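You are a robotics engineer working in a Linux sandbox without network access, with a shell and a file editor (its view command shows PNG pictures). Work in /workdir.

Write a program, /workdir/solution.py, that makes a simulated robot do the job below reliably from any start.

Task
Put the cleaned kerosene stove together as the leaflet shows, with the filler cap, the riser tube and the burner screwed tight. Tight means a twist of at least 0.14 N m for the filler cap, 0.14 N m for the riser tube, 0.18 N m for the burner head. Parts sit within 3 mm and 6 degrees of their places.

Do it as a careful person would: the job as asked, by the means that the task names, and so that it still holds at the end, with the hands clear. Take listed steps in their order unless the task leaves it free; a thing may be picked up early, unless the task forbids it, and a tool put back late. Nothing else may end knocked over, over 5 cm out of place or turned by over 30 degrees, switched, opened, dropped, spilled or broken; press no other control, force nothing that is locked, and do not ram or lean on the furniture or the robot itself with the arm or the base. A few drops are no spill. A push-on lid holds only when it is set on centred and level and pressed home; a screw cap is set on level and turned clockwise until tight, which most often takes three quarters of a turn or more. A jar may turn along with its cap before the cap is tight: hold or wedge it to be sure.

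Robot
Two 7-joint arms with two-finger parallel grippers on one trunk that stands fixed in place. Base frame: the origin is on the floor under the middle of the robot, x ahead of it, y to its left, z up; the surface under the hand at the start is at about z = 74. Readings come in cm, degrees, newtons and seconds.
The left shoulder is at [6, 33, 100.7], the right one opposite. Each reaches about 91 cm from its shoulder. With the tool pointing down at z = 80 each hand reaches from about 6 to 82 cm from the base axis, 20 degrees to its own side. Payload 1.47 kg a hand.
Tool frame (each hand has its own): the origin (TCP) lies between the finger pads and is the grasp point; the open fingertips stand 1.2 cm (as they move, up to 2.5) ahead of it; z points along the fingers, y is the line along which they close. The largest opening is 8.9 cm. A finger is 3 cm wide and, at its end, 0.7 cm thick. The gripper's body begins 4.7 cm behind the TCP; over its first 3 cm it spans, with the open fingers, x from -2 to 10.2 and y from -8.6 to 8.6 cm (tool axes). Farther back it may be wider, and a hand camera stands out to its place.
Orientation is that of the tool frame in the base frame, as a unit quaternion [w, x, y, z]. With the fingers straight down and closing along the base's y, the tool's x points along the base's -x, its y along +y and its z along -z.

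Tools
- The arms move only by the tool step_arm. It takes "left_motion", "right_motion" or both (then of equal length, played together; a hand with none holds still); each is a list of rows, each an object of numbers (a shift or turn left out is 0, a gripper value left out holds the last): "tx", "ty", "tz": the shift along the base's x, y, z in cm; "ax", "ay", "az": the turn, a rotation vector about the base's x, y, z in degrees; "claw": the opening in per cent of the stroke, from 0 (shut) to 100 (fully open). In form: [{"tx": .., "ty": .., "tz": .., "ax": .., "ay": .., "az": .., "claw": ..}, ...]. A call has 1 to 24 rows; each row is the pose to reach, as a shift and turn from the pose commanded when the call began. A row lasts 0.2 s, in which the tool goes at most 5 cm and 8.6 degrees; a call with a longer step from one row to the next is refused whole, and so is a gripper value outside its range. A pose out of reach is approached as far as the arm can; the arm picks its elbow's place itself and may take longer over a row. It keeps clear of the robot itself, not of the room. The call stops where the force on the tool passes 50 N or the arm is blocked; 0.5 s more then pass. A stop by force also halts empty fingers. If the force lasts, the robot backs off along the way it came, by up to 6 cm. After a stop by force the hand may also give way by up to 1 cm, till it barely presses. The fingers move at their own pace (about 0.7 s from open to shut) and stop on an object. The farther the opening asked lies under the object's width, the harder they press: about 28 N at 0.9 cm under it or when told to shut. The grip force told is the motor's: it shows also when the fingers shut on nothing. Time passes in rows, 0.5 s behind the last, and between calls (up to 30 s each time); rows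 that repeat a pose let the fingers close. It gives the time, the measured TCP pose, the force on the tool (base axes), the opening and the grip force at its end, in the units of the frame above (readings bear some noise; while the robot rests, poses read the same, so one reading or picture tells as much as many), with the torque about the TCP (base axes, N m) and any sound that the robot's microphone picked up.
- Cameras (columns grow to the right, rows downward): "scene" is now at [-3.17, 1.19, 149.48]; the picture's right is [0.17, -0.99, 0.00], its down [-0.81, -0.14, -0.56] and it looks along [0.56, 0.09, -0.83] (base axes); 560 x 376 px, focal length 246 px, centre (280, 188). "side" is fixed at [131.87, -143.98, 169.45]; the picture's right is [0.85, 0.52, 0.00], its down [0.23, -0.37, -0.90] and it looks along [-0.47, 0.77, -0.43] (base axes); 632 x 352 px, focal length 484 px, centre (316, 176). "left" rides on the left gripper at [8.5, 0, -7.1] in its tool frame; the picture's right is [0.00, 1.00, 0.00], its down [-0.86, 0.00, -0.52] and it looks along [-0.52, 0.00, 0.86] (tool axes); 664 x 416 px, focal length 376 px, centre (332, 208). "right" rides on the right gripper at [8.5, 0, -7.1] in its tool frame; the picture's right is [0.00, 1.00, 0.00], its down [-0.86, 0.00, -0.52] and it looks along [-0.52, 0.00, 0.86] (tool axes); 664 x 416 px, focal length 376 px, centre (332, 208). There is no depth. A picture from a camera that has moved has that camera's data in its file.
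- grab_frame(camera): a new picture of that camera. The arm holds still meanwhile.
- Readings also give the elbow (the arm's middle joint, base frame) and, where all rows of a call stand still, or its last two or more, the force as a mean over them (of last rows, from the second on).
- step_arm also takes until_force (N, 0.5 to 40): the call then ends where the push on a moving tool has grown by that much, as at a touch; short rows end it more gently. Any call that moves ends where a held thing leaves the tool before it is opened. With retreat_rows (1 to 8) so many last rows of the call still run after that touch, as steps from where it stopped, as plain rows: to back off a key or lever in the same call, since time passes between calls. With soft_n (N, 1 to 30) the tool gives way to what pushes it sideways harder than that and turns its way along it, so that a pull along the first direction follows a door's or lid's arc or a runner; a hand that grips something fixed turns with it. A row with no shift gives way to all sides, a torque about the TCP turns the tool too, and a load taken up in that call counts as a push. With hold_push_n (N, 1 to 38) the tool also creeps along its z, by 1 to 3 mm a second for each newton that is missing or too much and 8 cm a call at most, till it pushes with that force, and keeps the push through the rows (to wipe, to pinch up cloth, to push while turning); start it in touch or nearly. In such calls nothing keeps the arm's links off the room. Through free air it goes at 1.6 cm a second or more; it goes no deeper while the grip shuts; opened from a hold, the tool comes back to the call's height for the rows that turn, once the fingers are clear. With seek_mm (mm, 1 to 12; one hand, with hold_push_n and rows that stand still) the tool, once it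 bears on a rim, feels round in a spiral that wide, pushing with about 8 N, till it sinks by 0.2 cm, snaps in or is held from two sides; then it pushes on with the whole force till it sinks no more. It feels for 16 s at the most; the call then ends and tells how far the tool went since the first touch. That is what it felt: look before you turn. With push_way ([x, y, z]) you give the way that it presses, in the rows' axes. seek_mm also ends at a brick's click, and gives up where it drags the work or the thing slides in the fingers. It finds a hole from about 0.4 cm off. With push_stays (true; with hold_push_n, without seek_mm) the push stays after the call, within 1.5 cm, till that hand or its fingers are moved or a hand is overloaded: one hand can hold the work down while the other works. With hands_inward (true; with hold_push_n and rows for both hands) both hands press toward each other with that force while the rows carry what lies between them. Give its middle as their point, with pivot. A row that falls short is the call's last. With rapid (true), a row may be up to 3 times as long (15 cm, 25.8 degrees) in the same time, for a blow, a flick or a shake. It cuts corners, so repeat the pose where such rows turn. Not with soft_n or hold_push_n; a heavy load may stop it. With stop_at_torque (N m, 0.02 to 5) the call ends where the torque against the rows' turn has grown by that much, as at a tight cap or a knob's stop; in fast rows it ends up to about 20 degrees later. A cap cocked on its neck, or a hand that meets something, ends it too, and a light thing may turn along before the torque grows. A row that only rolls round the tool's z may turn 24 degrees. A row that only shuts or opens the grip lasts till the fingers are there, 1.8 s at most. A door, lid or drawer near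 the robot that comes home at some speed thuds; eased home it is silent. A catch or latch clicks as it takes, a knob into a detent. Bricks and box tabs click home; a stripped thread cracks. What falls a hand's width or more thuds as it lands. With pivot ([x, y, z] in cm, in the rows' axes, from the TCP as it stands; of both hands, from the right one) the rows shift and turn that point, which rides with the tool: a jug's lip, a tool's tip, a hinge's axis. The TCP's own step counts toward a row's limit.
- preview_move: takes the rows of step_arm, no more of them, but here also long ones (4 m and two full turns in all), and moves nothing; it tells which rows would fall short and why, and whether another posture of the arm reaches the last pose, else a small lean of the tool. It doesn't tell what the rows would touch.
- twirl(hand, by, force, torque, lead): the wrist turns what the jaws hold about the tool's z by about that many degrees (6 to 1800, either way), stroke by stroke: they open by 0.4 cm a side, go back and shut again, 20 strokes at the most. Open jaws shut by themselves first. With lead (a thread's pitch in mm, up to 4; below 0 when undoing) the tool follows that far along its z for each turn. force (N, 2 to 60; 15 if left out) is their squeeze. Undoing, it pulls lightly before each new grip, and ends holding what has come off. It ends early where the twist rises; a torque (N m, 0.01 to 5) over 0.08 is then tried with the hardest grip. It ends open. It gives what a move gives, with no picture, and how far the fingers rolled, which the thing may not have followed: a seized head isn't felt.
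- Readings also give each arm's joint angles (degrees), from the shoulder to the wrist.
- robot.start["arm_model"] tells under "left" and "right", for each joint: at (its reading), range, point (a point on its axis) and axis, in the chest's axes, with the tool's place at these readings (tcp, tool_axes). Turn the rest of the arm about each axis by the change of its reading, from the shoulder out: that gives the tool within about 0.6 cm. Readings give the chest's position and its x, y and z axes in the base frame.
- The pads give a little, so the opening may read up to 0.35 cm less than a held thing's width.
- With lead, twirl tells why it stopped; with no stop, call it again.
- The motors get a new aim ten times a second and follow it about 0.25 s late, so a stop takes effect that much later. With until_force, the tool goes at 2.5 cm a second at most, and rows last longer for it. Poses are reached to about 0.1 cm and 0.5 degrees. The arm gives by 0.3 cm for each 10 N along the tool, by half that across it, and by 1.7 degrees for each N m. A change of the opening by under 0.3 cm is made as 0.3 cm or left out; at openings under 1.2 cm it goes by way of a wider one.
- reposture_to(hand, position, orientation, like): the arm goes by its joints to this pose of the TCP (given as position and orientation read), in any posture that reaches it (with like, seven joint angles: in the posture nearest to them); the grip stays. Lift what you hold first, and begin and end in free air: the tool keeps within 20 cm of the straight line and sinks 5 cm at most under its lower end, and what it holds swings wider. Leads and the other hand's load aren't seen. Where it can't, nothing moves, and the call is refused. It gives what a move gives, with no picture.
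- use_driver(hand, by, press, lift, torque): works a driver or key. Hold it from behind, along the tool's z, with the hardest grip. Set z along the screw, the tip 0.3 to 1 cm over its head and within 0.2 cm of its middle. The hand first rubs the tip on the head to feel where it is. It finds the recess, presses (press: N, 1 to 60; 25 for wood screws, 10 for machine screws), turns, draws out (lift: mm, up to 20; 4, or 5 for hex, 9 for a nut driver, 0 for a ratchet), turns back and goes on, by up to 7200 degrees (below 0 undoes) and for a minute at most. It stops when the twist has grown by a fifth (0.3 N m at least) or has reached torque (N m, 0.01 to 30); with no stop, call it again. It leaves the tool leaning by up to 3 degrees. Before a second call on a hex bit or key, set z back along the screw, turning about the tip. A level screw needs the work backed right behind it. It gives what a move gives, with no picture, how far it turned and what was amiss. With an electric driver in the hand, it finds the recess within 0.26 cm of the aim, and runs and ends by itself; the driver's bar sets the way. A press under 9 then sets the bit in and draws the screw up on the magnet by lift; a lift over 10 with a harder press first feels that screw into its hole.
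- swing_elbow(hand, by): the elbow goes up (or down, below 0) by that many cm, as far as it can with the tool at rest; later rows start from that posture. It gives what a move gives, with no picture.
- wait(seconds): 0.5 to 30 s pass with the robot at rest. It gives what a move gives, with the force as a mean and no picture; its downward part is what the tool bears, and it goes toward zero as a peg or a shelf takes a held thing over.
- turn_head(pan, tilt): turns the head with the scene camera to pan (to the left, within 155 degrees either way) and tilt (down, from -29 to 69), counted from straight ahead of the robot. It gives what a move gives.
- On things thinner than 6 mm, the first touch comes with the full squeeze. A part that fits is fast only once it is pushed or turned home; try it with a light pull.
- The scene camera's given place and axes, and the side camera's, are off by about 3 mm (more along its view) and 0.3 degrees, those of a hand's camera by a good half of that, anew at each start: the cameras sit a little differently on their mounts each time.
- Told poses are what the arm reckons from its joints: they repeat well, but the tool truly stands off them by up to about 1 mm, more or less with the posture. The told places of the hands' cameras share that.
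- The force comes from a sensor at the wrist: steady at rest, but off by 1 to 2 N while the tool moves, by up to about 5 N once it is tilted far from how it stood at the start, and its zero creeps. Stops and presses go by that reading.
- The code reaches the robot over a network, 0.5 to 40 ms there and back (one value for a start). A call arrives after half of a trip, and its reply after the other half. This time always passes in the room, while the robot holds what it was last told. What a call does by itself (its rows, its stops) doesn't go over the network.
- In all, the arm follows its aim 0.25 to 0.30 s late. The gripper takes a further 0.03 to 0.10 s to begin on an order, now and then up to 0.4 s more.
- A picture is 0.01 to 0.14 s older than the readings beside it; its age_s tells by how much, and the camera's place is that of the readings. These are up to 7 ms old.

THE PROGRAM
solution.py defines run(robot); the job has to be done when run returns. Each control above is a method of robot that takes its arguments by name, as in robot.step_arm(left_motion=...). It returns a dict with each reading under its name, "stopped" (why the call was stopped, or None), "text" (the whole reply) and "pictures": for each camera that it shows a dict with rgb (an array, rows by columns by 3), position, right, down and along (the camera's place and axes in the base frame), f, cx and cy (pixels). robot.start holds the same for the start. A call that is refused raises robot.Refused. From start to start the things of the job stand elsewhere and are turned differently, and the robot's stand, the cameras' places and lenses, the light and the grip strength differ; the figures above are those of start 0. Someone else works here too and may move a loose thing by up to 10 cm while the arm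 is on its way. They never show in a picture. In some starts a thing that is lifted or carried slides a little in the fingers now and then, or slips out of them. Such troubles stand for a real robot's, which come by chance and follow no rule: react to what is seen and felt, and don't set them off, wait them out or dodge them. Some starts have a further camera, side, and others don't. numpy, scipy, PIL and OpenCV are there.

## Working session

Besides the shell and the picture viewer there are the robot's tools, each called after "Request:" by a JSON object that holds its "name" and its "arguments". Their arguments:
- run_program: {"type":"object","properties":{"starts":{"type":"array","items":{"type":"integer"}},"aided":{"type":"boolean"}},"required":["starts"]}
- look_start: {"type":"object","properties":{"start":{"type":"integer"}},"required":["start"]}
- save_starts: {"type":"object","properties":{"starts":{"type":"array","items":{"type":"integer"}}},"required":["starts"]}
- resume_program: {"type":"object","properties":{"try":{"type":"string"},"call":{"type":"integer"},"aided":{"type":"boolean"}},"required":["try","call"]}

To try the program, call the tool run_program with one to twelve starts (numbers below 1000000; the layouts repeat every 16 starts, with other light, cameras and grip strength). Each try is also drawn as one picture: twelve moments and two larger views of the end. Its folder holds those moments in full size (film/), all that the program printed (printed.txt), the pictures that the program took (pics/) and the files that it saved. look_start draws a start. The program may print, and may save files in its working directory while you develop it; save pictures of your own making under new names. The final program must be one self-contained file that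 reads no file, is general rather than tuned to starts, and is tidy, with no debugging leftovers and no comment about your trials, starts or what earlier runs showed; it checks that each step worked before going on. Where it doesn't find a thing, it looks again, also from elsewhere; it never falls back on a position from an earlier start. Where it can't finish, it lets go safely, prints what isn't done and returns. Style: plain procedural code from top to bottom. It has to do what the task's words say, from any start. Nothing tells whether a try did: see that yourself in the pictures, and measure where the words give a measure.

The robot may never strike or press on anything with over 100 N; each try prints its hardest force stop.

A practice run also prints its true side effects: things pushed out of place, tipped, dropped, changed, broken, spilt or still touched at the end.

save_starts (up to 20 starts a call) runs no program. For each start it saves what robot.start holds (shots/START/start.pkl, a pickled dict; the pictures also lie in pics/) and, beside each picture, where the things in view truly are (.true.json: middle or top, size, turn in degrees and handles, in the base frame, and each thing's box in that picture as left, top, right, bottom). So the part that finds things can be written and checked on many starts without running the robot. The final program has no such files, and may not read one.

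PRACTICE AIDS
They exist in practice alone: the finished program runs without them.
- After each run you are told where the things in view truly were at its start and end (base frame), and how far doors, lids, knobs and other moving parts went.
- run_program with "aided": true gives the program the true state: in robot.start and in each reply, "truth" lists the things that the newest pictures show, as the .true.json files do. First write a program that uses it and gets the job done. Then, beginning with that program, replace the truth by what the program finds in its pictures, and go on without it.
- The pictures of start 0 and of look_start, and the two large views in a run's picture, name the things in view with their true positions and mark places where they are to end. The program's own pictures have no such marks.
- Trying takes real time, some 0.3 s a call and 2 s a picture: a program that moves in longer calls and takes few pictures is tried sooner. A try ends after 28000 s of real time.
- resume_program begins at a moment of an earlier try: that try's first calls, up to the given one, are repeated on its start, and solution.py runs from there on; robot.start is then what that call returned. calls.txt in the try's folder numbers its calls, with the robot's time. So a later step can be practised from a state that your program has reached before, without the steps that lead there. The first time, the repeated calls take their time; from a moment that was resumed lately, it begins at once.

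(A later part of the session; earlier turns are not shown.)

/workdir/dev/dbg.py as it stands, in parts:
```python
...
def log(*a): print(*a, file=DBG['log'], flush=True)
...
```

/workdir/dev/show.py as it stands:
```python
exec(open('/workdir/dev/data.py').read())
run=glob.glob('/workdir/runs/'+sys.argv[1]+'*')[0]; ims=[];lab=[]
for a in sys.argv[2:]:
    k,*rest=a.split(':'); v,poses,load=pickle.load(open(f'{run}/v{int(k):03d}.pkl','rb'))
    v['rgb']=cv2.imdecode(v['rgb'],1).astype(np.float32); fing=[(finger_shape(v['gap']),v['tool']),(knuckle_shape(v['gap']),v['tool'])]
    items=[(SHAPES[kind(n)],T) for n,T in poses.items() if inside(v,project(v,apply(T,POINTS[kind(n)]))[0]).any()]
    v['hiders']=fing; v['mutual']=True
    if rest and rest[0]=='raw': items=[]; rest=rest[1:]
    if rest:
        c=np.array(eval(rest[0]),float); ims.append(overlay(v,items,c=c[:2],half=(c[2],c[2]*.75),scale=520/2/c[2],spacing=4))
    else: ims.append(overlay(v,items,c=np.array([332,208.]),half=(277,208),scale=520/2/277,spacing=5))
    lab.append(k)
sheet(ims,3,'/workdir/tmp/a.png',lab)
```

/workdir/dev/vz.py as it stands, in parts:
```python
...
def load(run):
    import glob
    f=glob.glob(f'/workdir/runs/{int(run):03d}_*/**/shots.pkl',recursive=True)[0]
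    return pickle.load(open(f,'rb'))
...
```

Request:
{"name": "run_program", "arguments": {"starts": [2,0,11,12]}}

```text
start 2: the program ran to its end; ended at 949 s after 454 calls; force stops 0; side effects: none; picture: runs/016_start2/film.png
truly, at the start (base frame, cm): stove tank middle [47.4, 9.6, 79.4], turned -101.0 degrees; spirit cup middle [33.5, -20.0, 75.4], turned -90.0 degrees; flame ring middle [46.3, -6.6, 75.5], turned -74.0 degrees; flame cap middle [40.3, -22.9, 75.9], turned 136.0 degrees; pump plunger middle [42.2, 36.2, 78.4], turned 59.0 degrees; stove leg middle [37.5, 29.7, 84.3], turned -84.0 degrees; stove leg middle [43.0, 30.3, 84.3], turned -84.0 degrees; stove leg middle [48.4, 30.8, 84.3], turned -84.0 degrees; pan ring middle [54.0, -20.0, 76.1], turned -90.0 degrees; filler cap middle [41.0, -29.0, 75.6], turned -90.0 degrees; riser tube middle [33.5, -28.5, 77.1], turned -90.0 degrees; burner head middle [37.7, -11.4, 77.2], turned 28.0 degrees; burner parts board middle [46.5, -20.0, 74.8], turned -90.0 degrees; leg rack middle [45.7, 32.6, 75.9], turned -84.0 degrees
truly, at the end (base frame, cm): stove tank middle [47.6, 9.4, 79.4], turned -102.0 degrees; spirit cup middle [47.6, 9.5, 86.4], turned -103.0 degrees; flame ring middle [47.6, 9.4, 90.5], turned -53.0 degrees; flame cap middle [40.3, -22.9, 75.9], turned 136.0 degrees; pump plunger middle [38.7, 11.4, 83.7], turned -42.0 degrees; stove leg middle [37.5, 29.7, 84.3], turned -84.0 degrees; stove leg middle [43.0, 30.3, 84.3], turned -84.0 degrees; stove leg middle [48.4, 30.8, 84.3], turned -84.0 degrees; pan ring middle [54.0, -20.0, 76.1], turned -90.0 degrees; filler cap middle [49.4, 3.7, 82.2], turned -49.0 degrees; riser tube middle [47.5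, 9.5, 84.8], turned -66.0 degrees; burner head middle [47.5, 9.5, 88.6], turned 29.0 degrees
Trouble: there is no way to take the flame cap.
Trouble: there is no way to take the flame cap.
Trouble: there is no way to take the flame cap.
Trouble: there is no way to take the flame cap.
Trouble: there is no way to take the flame cap.
Trouble: there is no way to take the flame cap.
Trouble: there is no way to take the flame cap.
Not done: flame cap, first leg, second leg, third leg, pan ring.

start 0: the program ran to its end; ended at 432 s after 232 calls; force stops 0; side effects: none; picture: runs/016_start0/film.png
truly, at the start (base frame, cm): stove tank middle [49.3, 11.9, 79.4], turned 89.0 degrees; spirit cup middle [32.8, -14.8, 75.4], turned -91.0 degrees; flame ring middle [41.4, -7.4, 75.7], turned -91.0 degrees; flame cap middle [40.3, -15.9, 75.9], turned -91.0 degrees; pump plunger middle [60.0, 46.7, 77.6], turned -107.0 degrees; stove leg middle [35.8, 32.6, 84.3], turned -85.0 degrees; stove leg middle [41.3, 33.0, 84.3], turned -85.0 degrees; stove leg middle [46.8, 33.5, 84.3], turned -85.0 degrees; pan ring middle [53.3, -15.1, 76.1], turned -91.0 degrees; filler cap middle [38.5, -20.6, 75.6], turned -174.0 degrees; riser tube middle [32.1, -26.6, 76.1], turned 3.0 degrees; burner head middle [32.9, -6.3, 77.2], turned -91.0 degrees; leg rack middle [44.1, 35.3, 75.9], turned -85.0 degrees; burner parts board middle [45.8, -15.0, 74.8], turned -91.0 degrees; stove leaflet middle [77.7, -20.3, 87.3], turned -100.0 degrees; yellow school t-shirt middle [77.9, 27.0, 77.5], its own corners (two of the hem, then the upper outer ends) [[69.8, 27.5, 74.2], [77.4, 29.3, 74.1], [79.5, 17.2, 74.1], [71.8, 34.3, 74.3]], the middle of its top edge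 [87.1, 21.7, 74.2], 17% lying open
truly, at the end (base frame, cm): stove tank middle [49.3, 11.9, 79.4], turned 89.0 degrees; spirit cup middle [32.8, -14.8, 75.4], turned -91.0 degrees; flame ring middle [41.4, -7.4, 75.7], turned -91.0 degrees; flame cap middle [40.3, -15.9, 75.9], turned -91.0 degrees; pump plunger middle [30.4, 17.5, 77.7], turned 85.0 degrees; stove leg middle [35.8, 32.6, 84.3], turned -85.0 degrees; stove leg middle [41.3, 33.0, 84.3], turned -85.0 degrees; stove leg middle [46.8, 33.5, 84.3], turned -85.0 degrees; pan ring middle [53.3, -15.1, 76.1], turned -91.0 degrees; filler cap middle [46.4, 17.1, 82.2], turned -143.0 degrees; riser tube middle [32.5, -26.5, 76.1], turned 6.0 degrees; burner head middle [32.9, -6.3, 77.2], turned -91.0 degrees
Trouble: the left hand has no clear way.
Trouble: the left hand has no clear way.
Trouble: the left hand has no clear way.
Trouble: the left hand has no clear way.
Trouble: the left hand has no clear way.
Trouble: the left hand has no clear way.
Trouble: the left hand has no clear way.
Not done: pump plunger, riser tube, spirit cup, burner head, flame ring, flame cap, first leg, second leg, third leg, pan ring.

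start 11: the program ran to its end; ended at 726 s after 357 calls; force stops 0; side effects: none; picture: runs/016_start11/film.png
truly, at the start (base frame, cm): stove tank middle [34.9, 11.3, 79.4], turned -89.0 degrees; spirit cup middle [26.6, -22.5, 75.4], turned -13.0 degrees; flame ring middle [37.0, -12.5, 75.7], turned -90.0 degrees; flame cap middle [35.2, -22.6, 75.9], turned -49.0 degrees; pump plunger middle [57.6, 41.0, 75.1], turned -80.0 degrees; stove leg middle [33.8, 30.2, 84.3], turned -86.0 degrees; stove leg middle [39.3, 30.6, 84.3], turned -86.0 degrees; stove leg middle [44.8, 30.9, 84.3], turned -86.0 degrees; pan ring middle [49.0, -20.0, 76.1], turned -90.0 degrees; filler cap middle [36.0, -31.1, 75.6], turned 150.0 degrees; riser tube middle [29.3, -29.2, 76.1], turned 29.0 degrees; burner head middle [45.0, -4.3, 76.1], turned -132.0 degrees; burner parts board middle [41.5, -20.0, 74.8], turned -90.0 degrees; leg rack middle [42.2, 32.8, 75.9], turned -86.0 degrees
truly, at the end (base frame, cm): stove tank middle [34.6, 11.2, 79.4], turned -90.0 degrees; spirit cup middle [34.7, 11.3, 86.4], turned 6.0 degrees; flame ring middle [37.0, -12.5, 75.7], turned -90.0 degrees; flame cap middle [35.2, -22.6, 75.9], turned -49.0 degrees; pump plunger middle [25.6, 11.2, 83.7], turned 150.0 degrees; stove leg middle [33.8, 30.2, 84.3], turned -86.0 degrees; stove leg middle [39.3, 30.6, 84.3], turned -86.0 degrees; stove leg middle [44.8, 30.9, 84.3], turned -86.0 degrees; pan ring middle [49.0, -20.0, 76.1], turned -90.0 degrees; filler cap middle [37.6, 6.0, 82.2], turned -156.0 degrees; riser tube middle [34.6, 11.2, 84.8], turned -78.0 degrees; burner head middle [44.5, 4.8, 76.1], turned -26.0 degrees
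Trouble: the burner head is no longer where it was seen.
Trouble: there is no way to take the burner head.
Trouble: there is no way to take the burner head.
Trouble: there is no way to take the burner head.
Trouble: there is no way to take the burner head.
Trouble: there is no way to take the burner head.
Trouble: there is no way to take the burner head.
Not done: burner head, flame ring, flame cap, first leg, second leg, third leg, pan ring.

start 12: the program ran to its end; ended at 958 s after 484 calls; force stops 0; side effects: none; picture: runs/016_start12/film.png
truly, at the start (base frame, cm): stove tank middle [44.9, 11.2, 79.4], turned -6.0 degrees; spirit cup middle [38.5, -15.0, 75.4], turned -90.0 degrees; flame ring middle [64.6, -1.3, 75.4], turned 172.0 degrees; flame cap middle [45.6, -15.0, 75.9], turned 154.0 degrees; pump plunger middle [64.4, 49.3, 77.6], turned -57.0 degrees; stove leg middle [44.6, 32.1, 84.3], turned -86.0 degrees; stove leg middle [50.1, 32.5, 84.3], turned -86.0 degrees; stove leg middle [55.5, 32.9, 84.3], turned -86.0 degrees; pan ring middle [59.0, -15.0, 76.1], turned -90.0 degrees; filler cap middle [46.0, -24.0, 75.6], turned -90.0 degrees; riser tube middle [38.5, -23.5, 77.1], turned -90.0 degrees; burner head middle [36.8, -6.9, 77.2], turned -109.0 degrees; leg rack middle [52.9, 34.8, 75.9], turned -86.0 degrees; burner parts board middle [51.5, -15.0, 74.8], turned -90.0 degrees
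truly, at the end (base frame, cm): stove tank middle [44.8, 11.2, 79.4], turned -6.0 degrees; spirit cup middle [44.9, 11.2, 86.4], turned -100.0 degrees; flame ring middle [64.6, -1.3, 75.4], turned 172.0 degrees; flame cap middle [45.6, -15.0, 75.9], turned 154.0 degrees; pump plunger middle [43.8, 2.2, 83.7], turned -146.0 degrees; stove leg middle [44.6, 32.1, 84.3], turned -86.0 degrees; stove leg middle [50.1, 32.5, 84.3], turned -86.0 degrees; stove leg middle [55.5, 32.9, 84.3], turned -86.0 degrees; pan ring middle [59.0, -15.0, 76.1], turned -90.0 degrees; filler cap middle [50.3, 13.6, 82.2], turned -39.0 degrees; riser tube middle [44.8, 11.2, 84.8], turned -60.0 degrees; burner head middle [44.8, 11.2, 88.6], turned -101.0 degrees
Trouble: the flame ring is no longer where it was seen.
Trouble: the flame ring is no longer where it was seen.
Trouble: the flame ring is no longer where it was seen.
Trouble: the flame ring is no longer where it was seen.
Trouble: the flame ring is no longer where it was seen.
Trouble: the flame ring is no longer where it was seen.
Trouble: the flame ring is no longer where it was seen.
Not done: flame ring, flame cap, first leg, second leg, third leg, pan ring.
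```

```bash
cd /workdir; cat > dev/L <<'E'
#!/bin/bash
# condensed log: L RUN [pattern-from]
f=$(ls -d /workdir/runs/$1*| head -1)/log.txt
awk -v from="$2" 'BEGIN{on=(from=="")} !on && $0~from{on=1} /^[0-9]+ (step|repo|look)/{n=$1; if(on && $0~/stopped|fell|short/ && $0!~/changed by as much|torque grew/) print substr($0,1,200); next} on && !/twist \[\]/{print n, substr($0,1,170)}' $f
E
chmod +x dev/L; dev/L 016_start2 | head -120
```

```text
35   seen rack 0.55 [45.79 32.64 75.84] tilt 0.0 96.0
35   seen board 0.46 [ 46.45 -20.11  74.79] tilt 0.4 -0.1
35   seen tank 0.42 [47.43  9.59 79.45] tilt 0.1 168.4
35   seen pan ring 0.56 [ 53.92 -20.03  76.25] tilt 0.7 
35   seen filler cap 0.71 [ 40.97 -29.1   75.61] tilt 0.0 
35   seen spirit cup 0.56 [ 33.56 -20.02  75.4 ] tilt 0.2 
35   seen burner head 0.63 [ 37.76 -11.47  77.33] tilt 0.3 
35   seen riser tube 0.61 [ 33.48 -28.62  77.17] tilt 0.1 
35   seen flame cap 0.65 [ 40.26 -23.03  75.95] tilt 0.1 
35   seen flame ring 0.65 [46.29 -6.66 75.59] tilt 13.8 
35   seen pump plunger 0.52 [42.29 36.27 78.46] tilt 0.3 
35 == checkpoint surveyed call 35 t 51.9 15:14:21
39   seen filler cap 0.77 [ 40.94 -28.99  75.65] tilt 0.1 
39 plan right 0.88 2.86 4.859999999999999 tilt 0 False
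42   seen filler cap 0.61 [ 40.94 -28.99  75.65] tilt 0.1 
45 took filler cap True 2.96 2.86 [-0.02 -0.02 -0.01]
48 in hand 0.58 [-0.06  0.01  0.08] [ 0.09  1.73 -0.01]
50 in hand 0.62 [-0.06 -0.    0.09] [ 0.01 -1.81  0.02]
50   seen tank 0.55 [47.39  9.55 79.33] tilt 0.2 168.6
53 put filler cap height -0.11
55 == checkpoint put filler cap call 55 t 107.4 15:15:26
60   seen tank 0.52 [47.39  9.54 79.34] tilt 0.1 168.3
60 CHECK filler cap 0.61 [-0.02  0.02  0.5 ] [-0.44  0.52  0.  ]
60 turning 1.19 left 33 120 [37.77 11.54 84.65] [ 0.63 -0.13 -0.77] 2.14
64   seen tank 0.56 [47.47  9.53 79.32] tilt 0.1 168.2
75   seen tank 0.48 [47.47  9.64 79.44] tilt 0.1 168.4
75 CHECK filler cap 0.64 [-0.01  0.03  0.55] [ 0.44  0.33 -0.  ]
114    twist [0.17 0.21 0.23]
120 tightened filler cap [0.   0.   0.   0.   0.   0.   0.   0.   0.21] height 0.05
126   seen tank 0.55 [47.39  9.5  79.37] tilt 0.1 168.3
126 CHECK filler cap 0.59 [-0.03  0.02 -0.02] [0.05 1.39 0.  ]
126 == checkpoint done filler cap call 126 t 264.5 15:20:44
132   seen pump plunger 0.67 [42.29 36.26 78.47] tilt 0.2 
132 plan left 0.82 2.38 4.38 tilt 20 False
136   seen pump plunger 0.71 [42.29 36.26 78.47] tilt 0.2 
140 took pump plunger True 2.42 2.38 [-0.02 -0.03 -0.08]
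145 in hand 0.63 [-0.03 -0.    0.03] [-0.46 -0.39  0.16]
147 in hand 0.58 [-0.01 -0.    0.02] [-0.06 -0.33 -0.  ]
147   seen tank 0.54 [47.44  9.63 79.48] tilt 0.2 168.1
152 put pump plunger height -0.18
154 == checkpoint put pump plunger call 154 t 314.0 15:22:00
160   seen tank 0.58 [47.55  9.6  79.44] tilt 0.1 168.3
160 CHECK pump plunger 0.59 [-0.02  0.01 -0.  ] [-0.05 -0.17 -0.  ]
160 == checkpoint done pump plunger call 160 t 320.6 15:22:09
165   seen riser tube 0.71 [ 33.43 -28.49  77.11] tilt 0.2 
165 plan right 0.87 2.64 4.640000000000001 tilt 0 False
168   seen riser tube 0.59 [ 33.43 -28.49  77.11] tilt 0.2 
171 took riser tube True 2.65 2.64 [-0.   -0.02  0.06]
174 in hand 0.54 [-0.03 -0.    0.04] [ 0.06 -0.1   0.02]
176 in hand 0.51 [-0.02  0.    0.03] [0.01 0.2  0.  ]
176   seen tank 0.42 [47.46  9.44 79.28] tilt 0.1 168.4
181 put riser tube height -0.15
183 == checkpoint put riser tube call 183 t 351.0 15:22:59
189   seen tank 0.48 [47.52  9.4  79.35] tilt 0.3 168.2
189 CHECK riser tube 0.59 [ 0.02 -0.03  0.49] [-0.1   0.43 -0.  ]
189 turning 1.1 left 63 120 [40.02  1.1  79.71] [ 0.28  0.31 -0.91] 1.2
193   seen tank 0.54 [47.59  9.53 79.29] tilt 0.1 168.2
204   seen tank 0.42 [47.63  9.44 79.46] tilt 0.3 168.2
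204 CHECK riser tube 0.59 [ 0.01 -0.06  0.54] [-0.23  0.02 -0.  ]
244    twist [0.16 0.16 0.2  0.22]
251 tightened riser tube [0.  0.  0.  0.  0.  0.  0.  0.  0.2] height 0.05
257   seen tank 0.48 [47.55  9.36 79.37] tilt 0.3 168.0
257 CHECK riser tube 0.58 [ 0.03 -0.01  0.05] [0.2  0.12 0.  ]
257 == checkpoint done riser tube call 257 t 518.3 15:31:30
261   seen spirit cup 0.63 [ 33.44 -20.    75.47] tilt 0.3 
261 plan right 0.8 5.38 7.38 tilt 0 False
263   seen spirit cup 0.5 [ 33.44 -20.    75.47] tilt 0.3 
269 took spirit cup True 5.34 5.38 [ 0.03  0.1  -0.01]
272 in hand 0.34 [-0.    0.01  0.11] [-0.08 -0.34 -0.  ]
274 in hand 0.41 [-0.18 -0.01  0.01] [0.12 3.15 0.06]
274   seen tank 0.42 [47.54  9.37 79.31] tilt 0.2 168.1
279 put spirit cup height 0.07
281 == checkpoint put spirit cup call 281 t 551.0 15:32:20
286   seen tank 0.5 [47.5   9.37 79.33] tilt 0.2 168.0
286 CHECK spirit cup 0.49 [-0.05 -0.03  0.02] [ 0.75 -0.68  0.  ]
286 == checkpoint done spirit cup call 286 t 556.1 15:32:27
290   seen burner head 0.72 [ 37.64 -11.44  77.23] tilt 0.2 
290 plan right 0.87 4.18 6.18 tilt 0 False
294   seen burner head 0.54 [ 37.64 -11.44  77.23] tilt 0.2 
300 took burner head True 4.17 4.18 [ 0.02  0.08 -0.03]
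303 in hand 0.59 [-0.04 -0.    0.12] [ 0.33 -0.17  0.  ]
305 in hand 0.52 [-0.01  0.    0.01] [ 0.11 -0.08 -0.03]
305   seen tank 0.51 [47.5   9.36 79.29] tilt 0.2 168.0
310 put burner head height -0.18
312 == checkpoint put burner head call 312 t 589.5 15:33:20
318   seen tank 0.43 [47.52  9.33 79.33] tilt 0.2 168.0
318 CHECK burner head 0.56 [ 0.02 -0.04  0.51] [-0.04 -0.06  0.  ]
318 turning 1.25 right 108 120 [39.84  0.88 79.46] [ 0.38  0.42 -0.82] 1.2
323   seen tank 0.51 [47.8   9.61 79.46] tilt 0.0 168.1
332   seen tank 0.36 [47.54  9.34 79.39] tilt 0.1 167.9
332 CHECK burner head 0.5 [ 0.02 -0.11  0.56] [-0.4  -0.02  0.  ]
372    twist [0.18 0.2 ]
380    twist [0.23 0.25 0.31 0.41]
386 tightened burner head [0.   0.   0.   0.   0.   0.   0.   0.   0.18 0.31] height 0.05
392   seen tank 0.47 [47.63  9.51 79.52] tilt 0.2 167.8
392 CHECK burner head 0.59 [-0.    0.01  0.17] [ 0.01  0.15 -0.  ]
392 == checkpoint done burner head call 392 t 757.6 15:43:06
398   seen flame ring 0.67 [46.33 -6.64 75.4 ] tilt 12.8 
398 plan left 0.7 4.98 6.98 tilt 13 False
403   seen flame ring 0.32 [46.33 -6.64 75.4 ] tilt 12.8 
409 took flame ring True 5.03 4.98 [ 0.06 -0.05 -0.01]
413 in hand 0.6 [-0.26  0.01  0.02] [ 2.32  2.68 -0.03]
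415 in hand 0.58 [-0.02  0.    0.02] [ 0.3  -0.19 -0.08]
415   seen tank 0.54 [47.58  9.47 79.47] tilt 0.2 167.9
417 put flame ring height 0.0
419 == checkpoint put flame ring call 419 t 808.2 15:44:19
424   seen tank 0.55 [47.6   9.47 79.46] tilt 0.2 167.8
424 CHECK flame ring 0.59 [-0.09  0.01  0.12] [-0.52  1.63 -0.05]
424 == checkpoint done flame ring call 424 t 812.9 15:44:26
429   seen flame cap 0.62 [ 40.24 -22.9   75.93] tilt 0.1 
429 TROUBLE there is no way to take the flame cap
433   seen flame cap 0.64 [ 40.19 -22.84  75.98] tilt 0.1 
433 TROUBLE there is no way to take the flame cap
437   seen flame cap 0.62 [ 40.25 -22.89  75.93] tilt 0.1 
437 TROUBLE there is no way to take the flame cap
441   seen flame cap 0.61 [ 40.21 -22.91  75.93] tilt 0.1 
441 TROUBLE there is no way to take the flame cap
445   seen flame cap 0.59 [ 40.23 -22.98  75.89] tilt 0.0 
445 TROUBLE there is no way to take the flame cap
449   seen flame cap 0.63 [ 40.23 -22.9   75.92] tilt 0.1 
```

```bash
cd /workdir && dev/L 016_start0 'done filler' | head -40; echo; dev/L 016_start11 'done filler' | grep -v "seen tank" | head -70
```

```text
136 == checkpoint done filler cap call 136 t 270.8 15:22:24
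144   seen pump plunger 0.74 [59.99 46.71 77.66] tilt 0.2 
144 plan left 0.65 2.38 4.38 tilt 20 False
148   seen pump plunger 0.59 [59.99 46.71 77.66] tilt 0.2 
151 took pump plunger True 2.39 2.38 [-0.09 -0.05 -0.04]
152 TROUBLE the left hand has no clear way
152 TROUBLE the left hand has no clear way
156 in hand 0.58 [-0.06 -0.    0.03] [-0.34  0.05 -0.12]
166   seen pump plunger 0.63 [30.33 17.51 77.7 ] tilt 0.2 
166 plan left 0.71 2.38 4.38 tilt 20 False
170   seen pump plunger 0.57 [30.33 17.51 77.7 ] tilt 0.2 
176 took pump plunger True 2.39 2.38 [0.02 0.04 0.03]
177 TROUBLE the left hand has no clear way
177 TROUBLE the left hand has no clear way
180 in hand 0.57 [-0.07 -0.    0.07] [ 0.6  -0.22  0.23]
190   seen pump plunger 0.66 [30.37 17.52 77.68] tilt 0.1 
190 plan left 0.71 2.38 4.38 tilt 20 False
194   seen pump plunger 0.58 [30.37 17.52 77.68] tilt 0.1 
198 took pump plunger True 2.36 2.38 [-0.05 -0.   -0.05]
199 TROUBLE the left hand has no clear way
199 TROUBLE the left hand has no clear way
202 in hand 0.57 [-0.06 -0.    0.02] [ 0.5  -0.25  0.2 ]
212   seen pump plunger 0.68 [30.27 17.58 77.68] tilt 0.2 
212 plan left 0.7 2.38 4.38 tilt 20 False
216   seen pump plunger 0.59 [30.27 17.58 77.68] tilt 0.2 
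222 took pump plunger True 2.36 2.38 [0.06 0.02 0.03]
223 TROUBLE the left hand has no clear way
226 in hand 0.57 [-0.06 -0.    0.08] [ 0.85 -0.25  0.32]

144 == checkpoint done filler cap call 144 t 294.1 15:21:49
150   seen pump plunger 0.65 [57.59 40.96 75.1 ] tilt 87.3 
150 plan left 0.31 2.38 4.38 tilt 12 False
153   seen pump plunger 0.71 [57.59 40.96 75.1 ] tilt 87.3 
157 took pump plunger True 2.37 2.38 [ 0.05 -0.    0.02]
162 in hand 0.69 [-0.37 -0.    0.29] [-0.03  2.31 -0.25]
165 in hand 0.7 [-0.02  0.    0.02] [-0.   -0.06  0.02]
169 put pump plunger height -0.18
171 == checkpoint put pump plunger call 171 t 339.2 15:22:55
177 CHECK pump plunger 0.63 [0.   0.03 0.02] [-0.25 -0.19  0.  ]
177 == checkpoint done pump plunger call 177 t 346.5 15:23:04
183   seen riser tube 0.69 [ 29.29 -29.22  76.13] tilt 89.8 
183 plan right 0.39 2.64 4.640000000000001 tilt 35 False
186   seen riser tube 0.63 [ 29.29 -29.22  76.13] tilt 89.8 
190 took riser tube True 2.68 2.64 [ 0.03  0.03 -0.04]
195 in hand 0.61 [ 0.04 -0.01 -0.07] [ 0.07  0.12 -0.01]
199 in hand 0.59 [ 0.01  0.01 -0.  ] [-0.07  0.22 -0.11]
204 put riser tube height 0.48
205      TEXT ["right joints allow a turn about the tool's z of: [300.0, -130.0]", 'the right tool went since the first touch: [-0.39, -0.03, -0.43]']
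205 seek riser tube height 0.06
207 == checkpoint put riser tube call 207 t 411.6 15:25:06
213 CHECK riser tube 0.59 [-0.01  0.01  0.53] [-0.21  0.24 -0.  ]
213 turning 1.15 left 61 120 [29.05  1.59 79.66] [ 0.21  0.37 -0.91] 1.2
231 CHECK riser tube 0.47 [-0.02  0.02  0.52] [-0.01 -0.01 -0.  ]
276    twist [0.11 0.14 0.12 0.16 0.21 0.22]
283 tightened riser tube [0.   0.   0.   0.   0.   0.   0.   0.   0.21] height 0.08
289 CHECK riser tube 0.52 [0.03 0.   0.08] [-0.01  0.39  0.  ]
289 == checkpoint done riser tube call 289 t 589.2 15:34:10
293   seen spirit cup 0.66 [ 26.61 -22.52  75.41] tilt 0.4 
293 plan right 0.91 5.38 7.38 tilt 0 False
295   seen spirit cup 0.48 [ 26.61 -22.52  75.41] tilt 0.4 
301 took spirit cup True 5.36 5.38 [-0.02  0.04  0.04]
304 in hand 0.35 [-0.07 -0.    0.1 ] [-0.14 -0.3   0.04]
306 in hand 0.32 [-0.02  0.    0.03] [ 0.12 -0.14 -0.01]
309 put spirit cup height 0.03
311 == checkpoint put spirit cup call 311 t 620.3 15:34:58
316 CHECK spirit cup 0.49 [-0.02 -0.04  0.06] [ 0.27 -0.3   0.  ]
316 == checkpoint done spirit cup call 316 t 625.5 15:35:06
320   seen burner head 0.66 [44.94 -4.3  76.07] tilt 63.9 
320 plan left 0.58 5.36 7.36 tilt 29 False
325   seen burner head 0.03 [44.94 -4.3  76.07] tilt 63.9 
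325 TROUBLE the burner head is no longer where it was seen
331   seen burner head 0.62 [44.47  4.82 76.08] tilt 63.9 
335   seen burner head 0.64 [44.47  4.88 76.07] tilt 63.8 
335 TROUBLE there is no way to take the burner head
339   seen burner head 0.66 [44.48  4.88 76.12] tilt 63.8 
339 TROUBLE there is no way to take the burner head
343   seen burner head 0.66 [44.46  4.86 76.07] tilt 63.8 
343 TROUBLE there is no way to take the burner head
347   seen burner head 0.65 [44.47  4.86 76.08] tilt 63.9 
347 TROUBLE there is no way to take the burner head
351   seen burner head 0.65 [44.48  4.87 76.09] tilt 63.8 
351 TROUBLE there is no way to take the burner head
355   seen burner head 0.66 [44.46  4.88 76.1 ] tilt 63.8 
355 TROUBLE there is no way to take the burner head
```

```bash
cd /workdir && dev/L 016_start12 'surveyed' | grep -E "twist|tightened|CHECK|put .* height|seek|flame ring|TROUBLE|turning" | head -50; python3 -c "
import json;j=json.load(open('shots/12/pics/000_scene.true.json'));print(j.keys());print({k:v for k,v in j.items() if k!='things'}); print(j['things'][0])"
```

```text
55 put filler cap height -0.01
62 CHECK filler cap 0.74 [-0.01 -0.04  0.53] [-0.24 -0.34 -0.  ]
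62 turning 1.26 left 54 120 [34.77  6.65 79.73] [ 0.39  0.17 -0.91] 1.2
76 CHECK filler cap 0.42 [ 0.01 -0.05  0.54] [-0.32  0.55  0.  ]
118    twist [0.13 0.13 0.15 0.17 0.21 0.22]
125 tightened filler cap [0.   0.   0.   0.   0.   0.   0.   0.   0.21] height 0.08
131 CHECK filler cap 0.72 [-0.   -0.03  0.01] [-0.29 -0.7  -0.  ]
157 put pump plunger height -0.03
164 CHECK pump plunger 0.51 [-0.01  0.    0.04] [-0.43 -0.34  0.  ]
190 put riser tube height -0.13
198 CHECK riser tube 0.66 [0.03 0.05 0.53] [ 0.05 -0.1   0.  ]
198 turning 1.29 left 24 120 [34.49  6.48 79.59] [ 0.52  0.23 -0.82] 1.2
212 CHECK riser tube 0.44 [-0.01  0.05  0.54] [-0.16  0.16 -0.  ]
254    twist [0.18 0.21 0.23]
261 tightened riser tube [0.   0.   0.   0.   0.   0.   0.   0.   0.21] height 0.08
267 CHECK riser tube 0.67 [-0.02  0.01  0.07] [-0.11 -0.25  0.  ]
291 put spirit cup height 0.02
298 CHECK spirit cup 0.56 [-0.08  0.06  0.08] [ 0.01 -0.47 -0.  ]
325 put burner head height -0.19
333 CHECK burner head 0.48 [0.01 0.06 0.59] [ 0.17 -0.17 -0.  ]
333 turning 1.31 right 114 120 [34.57  6.51 79.7 ] [ 0.39  0.17 -0.91] 1.2
346 CHECK burner head 0.62 [-0.06  0.02  0.63] [-0.09  0.07  0.  ]
392    twist [0.17 0.18 0.22 0.22 0.28 0.3 ]
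398 tightened burner head [0.   0.   0.   0.   0.   0.   0.   0.   0.   0.28] height 0.13
404 CHECK burner head 0.47 [0.07 0.05 0.2 ] [-0.05 -0.18  0.  ]
411   seen flame ring 0.57 [64.88 -1.41 75.26] tilt 13.2 
416   seen flame ring 0.18 [64.88 -1.41 75.26] tilt 13.2 
416 TROUBLE the flame ring is no longer where it was seen
423   seen flame ring 0.55 [64.88 -1.4  75.26] tilt 13.2 
427   seen flame ring 0.18 [64.88 -1.4  75.26] tilt 13.2 
427 TROUBLE the flame ring is no longer where it was seen
434   seen flame ring 0.55 [64.89 -1.42 75.26] tilt 13.0 
438   seen flame ring 0.16 [64.89 -1.42 75.26] tilt 13.0 
438 TROUBLE the flame ring is no longer where it was seen
445   seen flame ring 0.48 [64.83 -1.37 75.22] tilt 10.9 
449   seen flame ring 0.17 [64.83 -1.37 75.22] tilt 10.9 
449 TROUBLE the flame ring is no longer where it was seen
456   seen flame ring 0.56 [64.88 -1.4  75.24] tilt 13.4 
460   seen flame ring 0.17 [64.88 -1.4  75.24] tilt 13.4 
460 TROUBLE the flame ring is no longer where it was seen
467   seen flame ring 0.56 [64.89 -1.4  75.23] tilt 13.1 
471   seen flame ring 0.16 [64.89 -1.4  75.23] tilt 13.1 
471 TROUBLE the flame ring is no longer where it was seen
478   seen flame ring 0.55 [64.87 -1.42 75.26] tilt 13.4 
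482   seen flame ring 0.18 [64.87 -1.42 75.26] tilt 13.4 
482 TROUBLE the flame ring is no longer where it was seen
dict_keys(['time_s', 'things'])
{'time_s': 0.0}
{'name': 'stove tank', 'centre': [44.9, 11.2, 79.4], 'size': [18.2, 20.2, 10.8], 'yaw': -6.0, 'tilt': 0, 'foot_top_z': [74.0, 84.8], 'box': [249, 173, 307, 224]}
```

```bash
cd /workdir && export OMP_NUM_THREADS=1 && grep -E "^4(0[5-9]|1[0-7]) " runs/016_start12/log.txt | cut -c1-100; python3 dev/show.py 016_start12 409:332,208,90 411:332,208,90 416:332,230,150 409:raw:332,208,90 411:raw:332,208,90 416:raw:332,230,150
```

```text
405 repo l  p[ 24.05  52.07 111.94] f[-0.2  0.1  0.2] m[ 0.   -0.02 -0.01] g8.88/0 
406 repo r  p[ 50.66 -29.55  99.53] f[0.  0.1 0. ] m[-0.01  0.02 -0.03] g5.04/0 
407 repo r  p[64.47  2.42 87.01] f[-0.3  0.3 -0.9] m[-0.05 -0.03 -0.02] g5.04/0 
408 step r  p[64.54  2.4  87.1 ] f[ 0.   0.1 -0.2] m[-0.02  0.01 -0.03] g8.88/0 
409 look right
410 repo r  p[60.94 -1.32 87.06] f[-0.1  0.3 -0.4] m[-0.05 -0.01 -0.03] g8.88/0 
411 look right
412 repo r  p[ 24.   -52.06 111.93] f[ 0.   0.1 -0.5] m[-0.03  0.02 -0.02] g8.88/0 
413 repo l  p[65.03  0.46 97.08] f[ 0.  -0.1 -0.1] m[ 0.01  0.   -0.01] g8.88/0 
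414 step l  p[64.96  0.21 96.99] f[ 0.  -0.3 -0.1] m[ 0.04  0.01 -0.01] g8.48/0 
415 step l  p[64.91  0.31 81.93] f[-0.4 -0.2  0.1] m[ 0.03 -0.06  0.01] g8.48/0 
416 look left
417 step l  p[64.94  0.24 96.94] f[-0.4  0.  -0.3] m[-0.01 -0.05 -0.01] g8.48/0 
```

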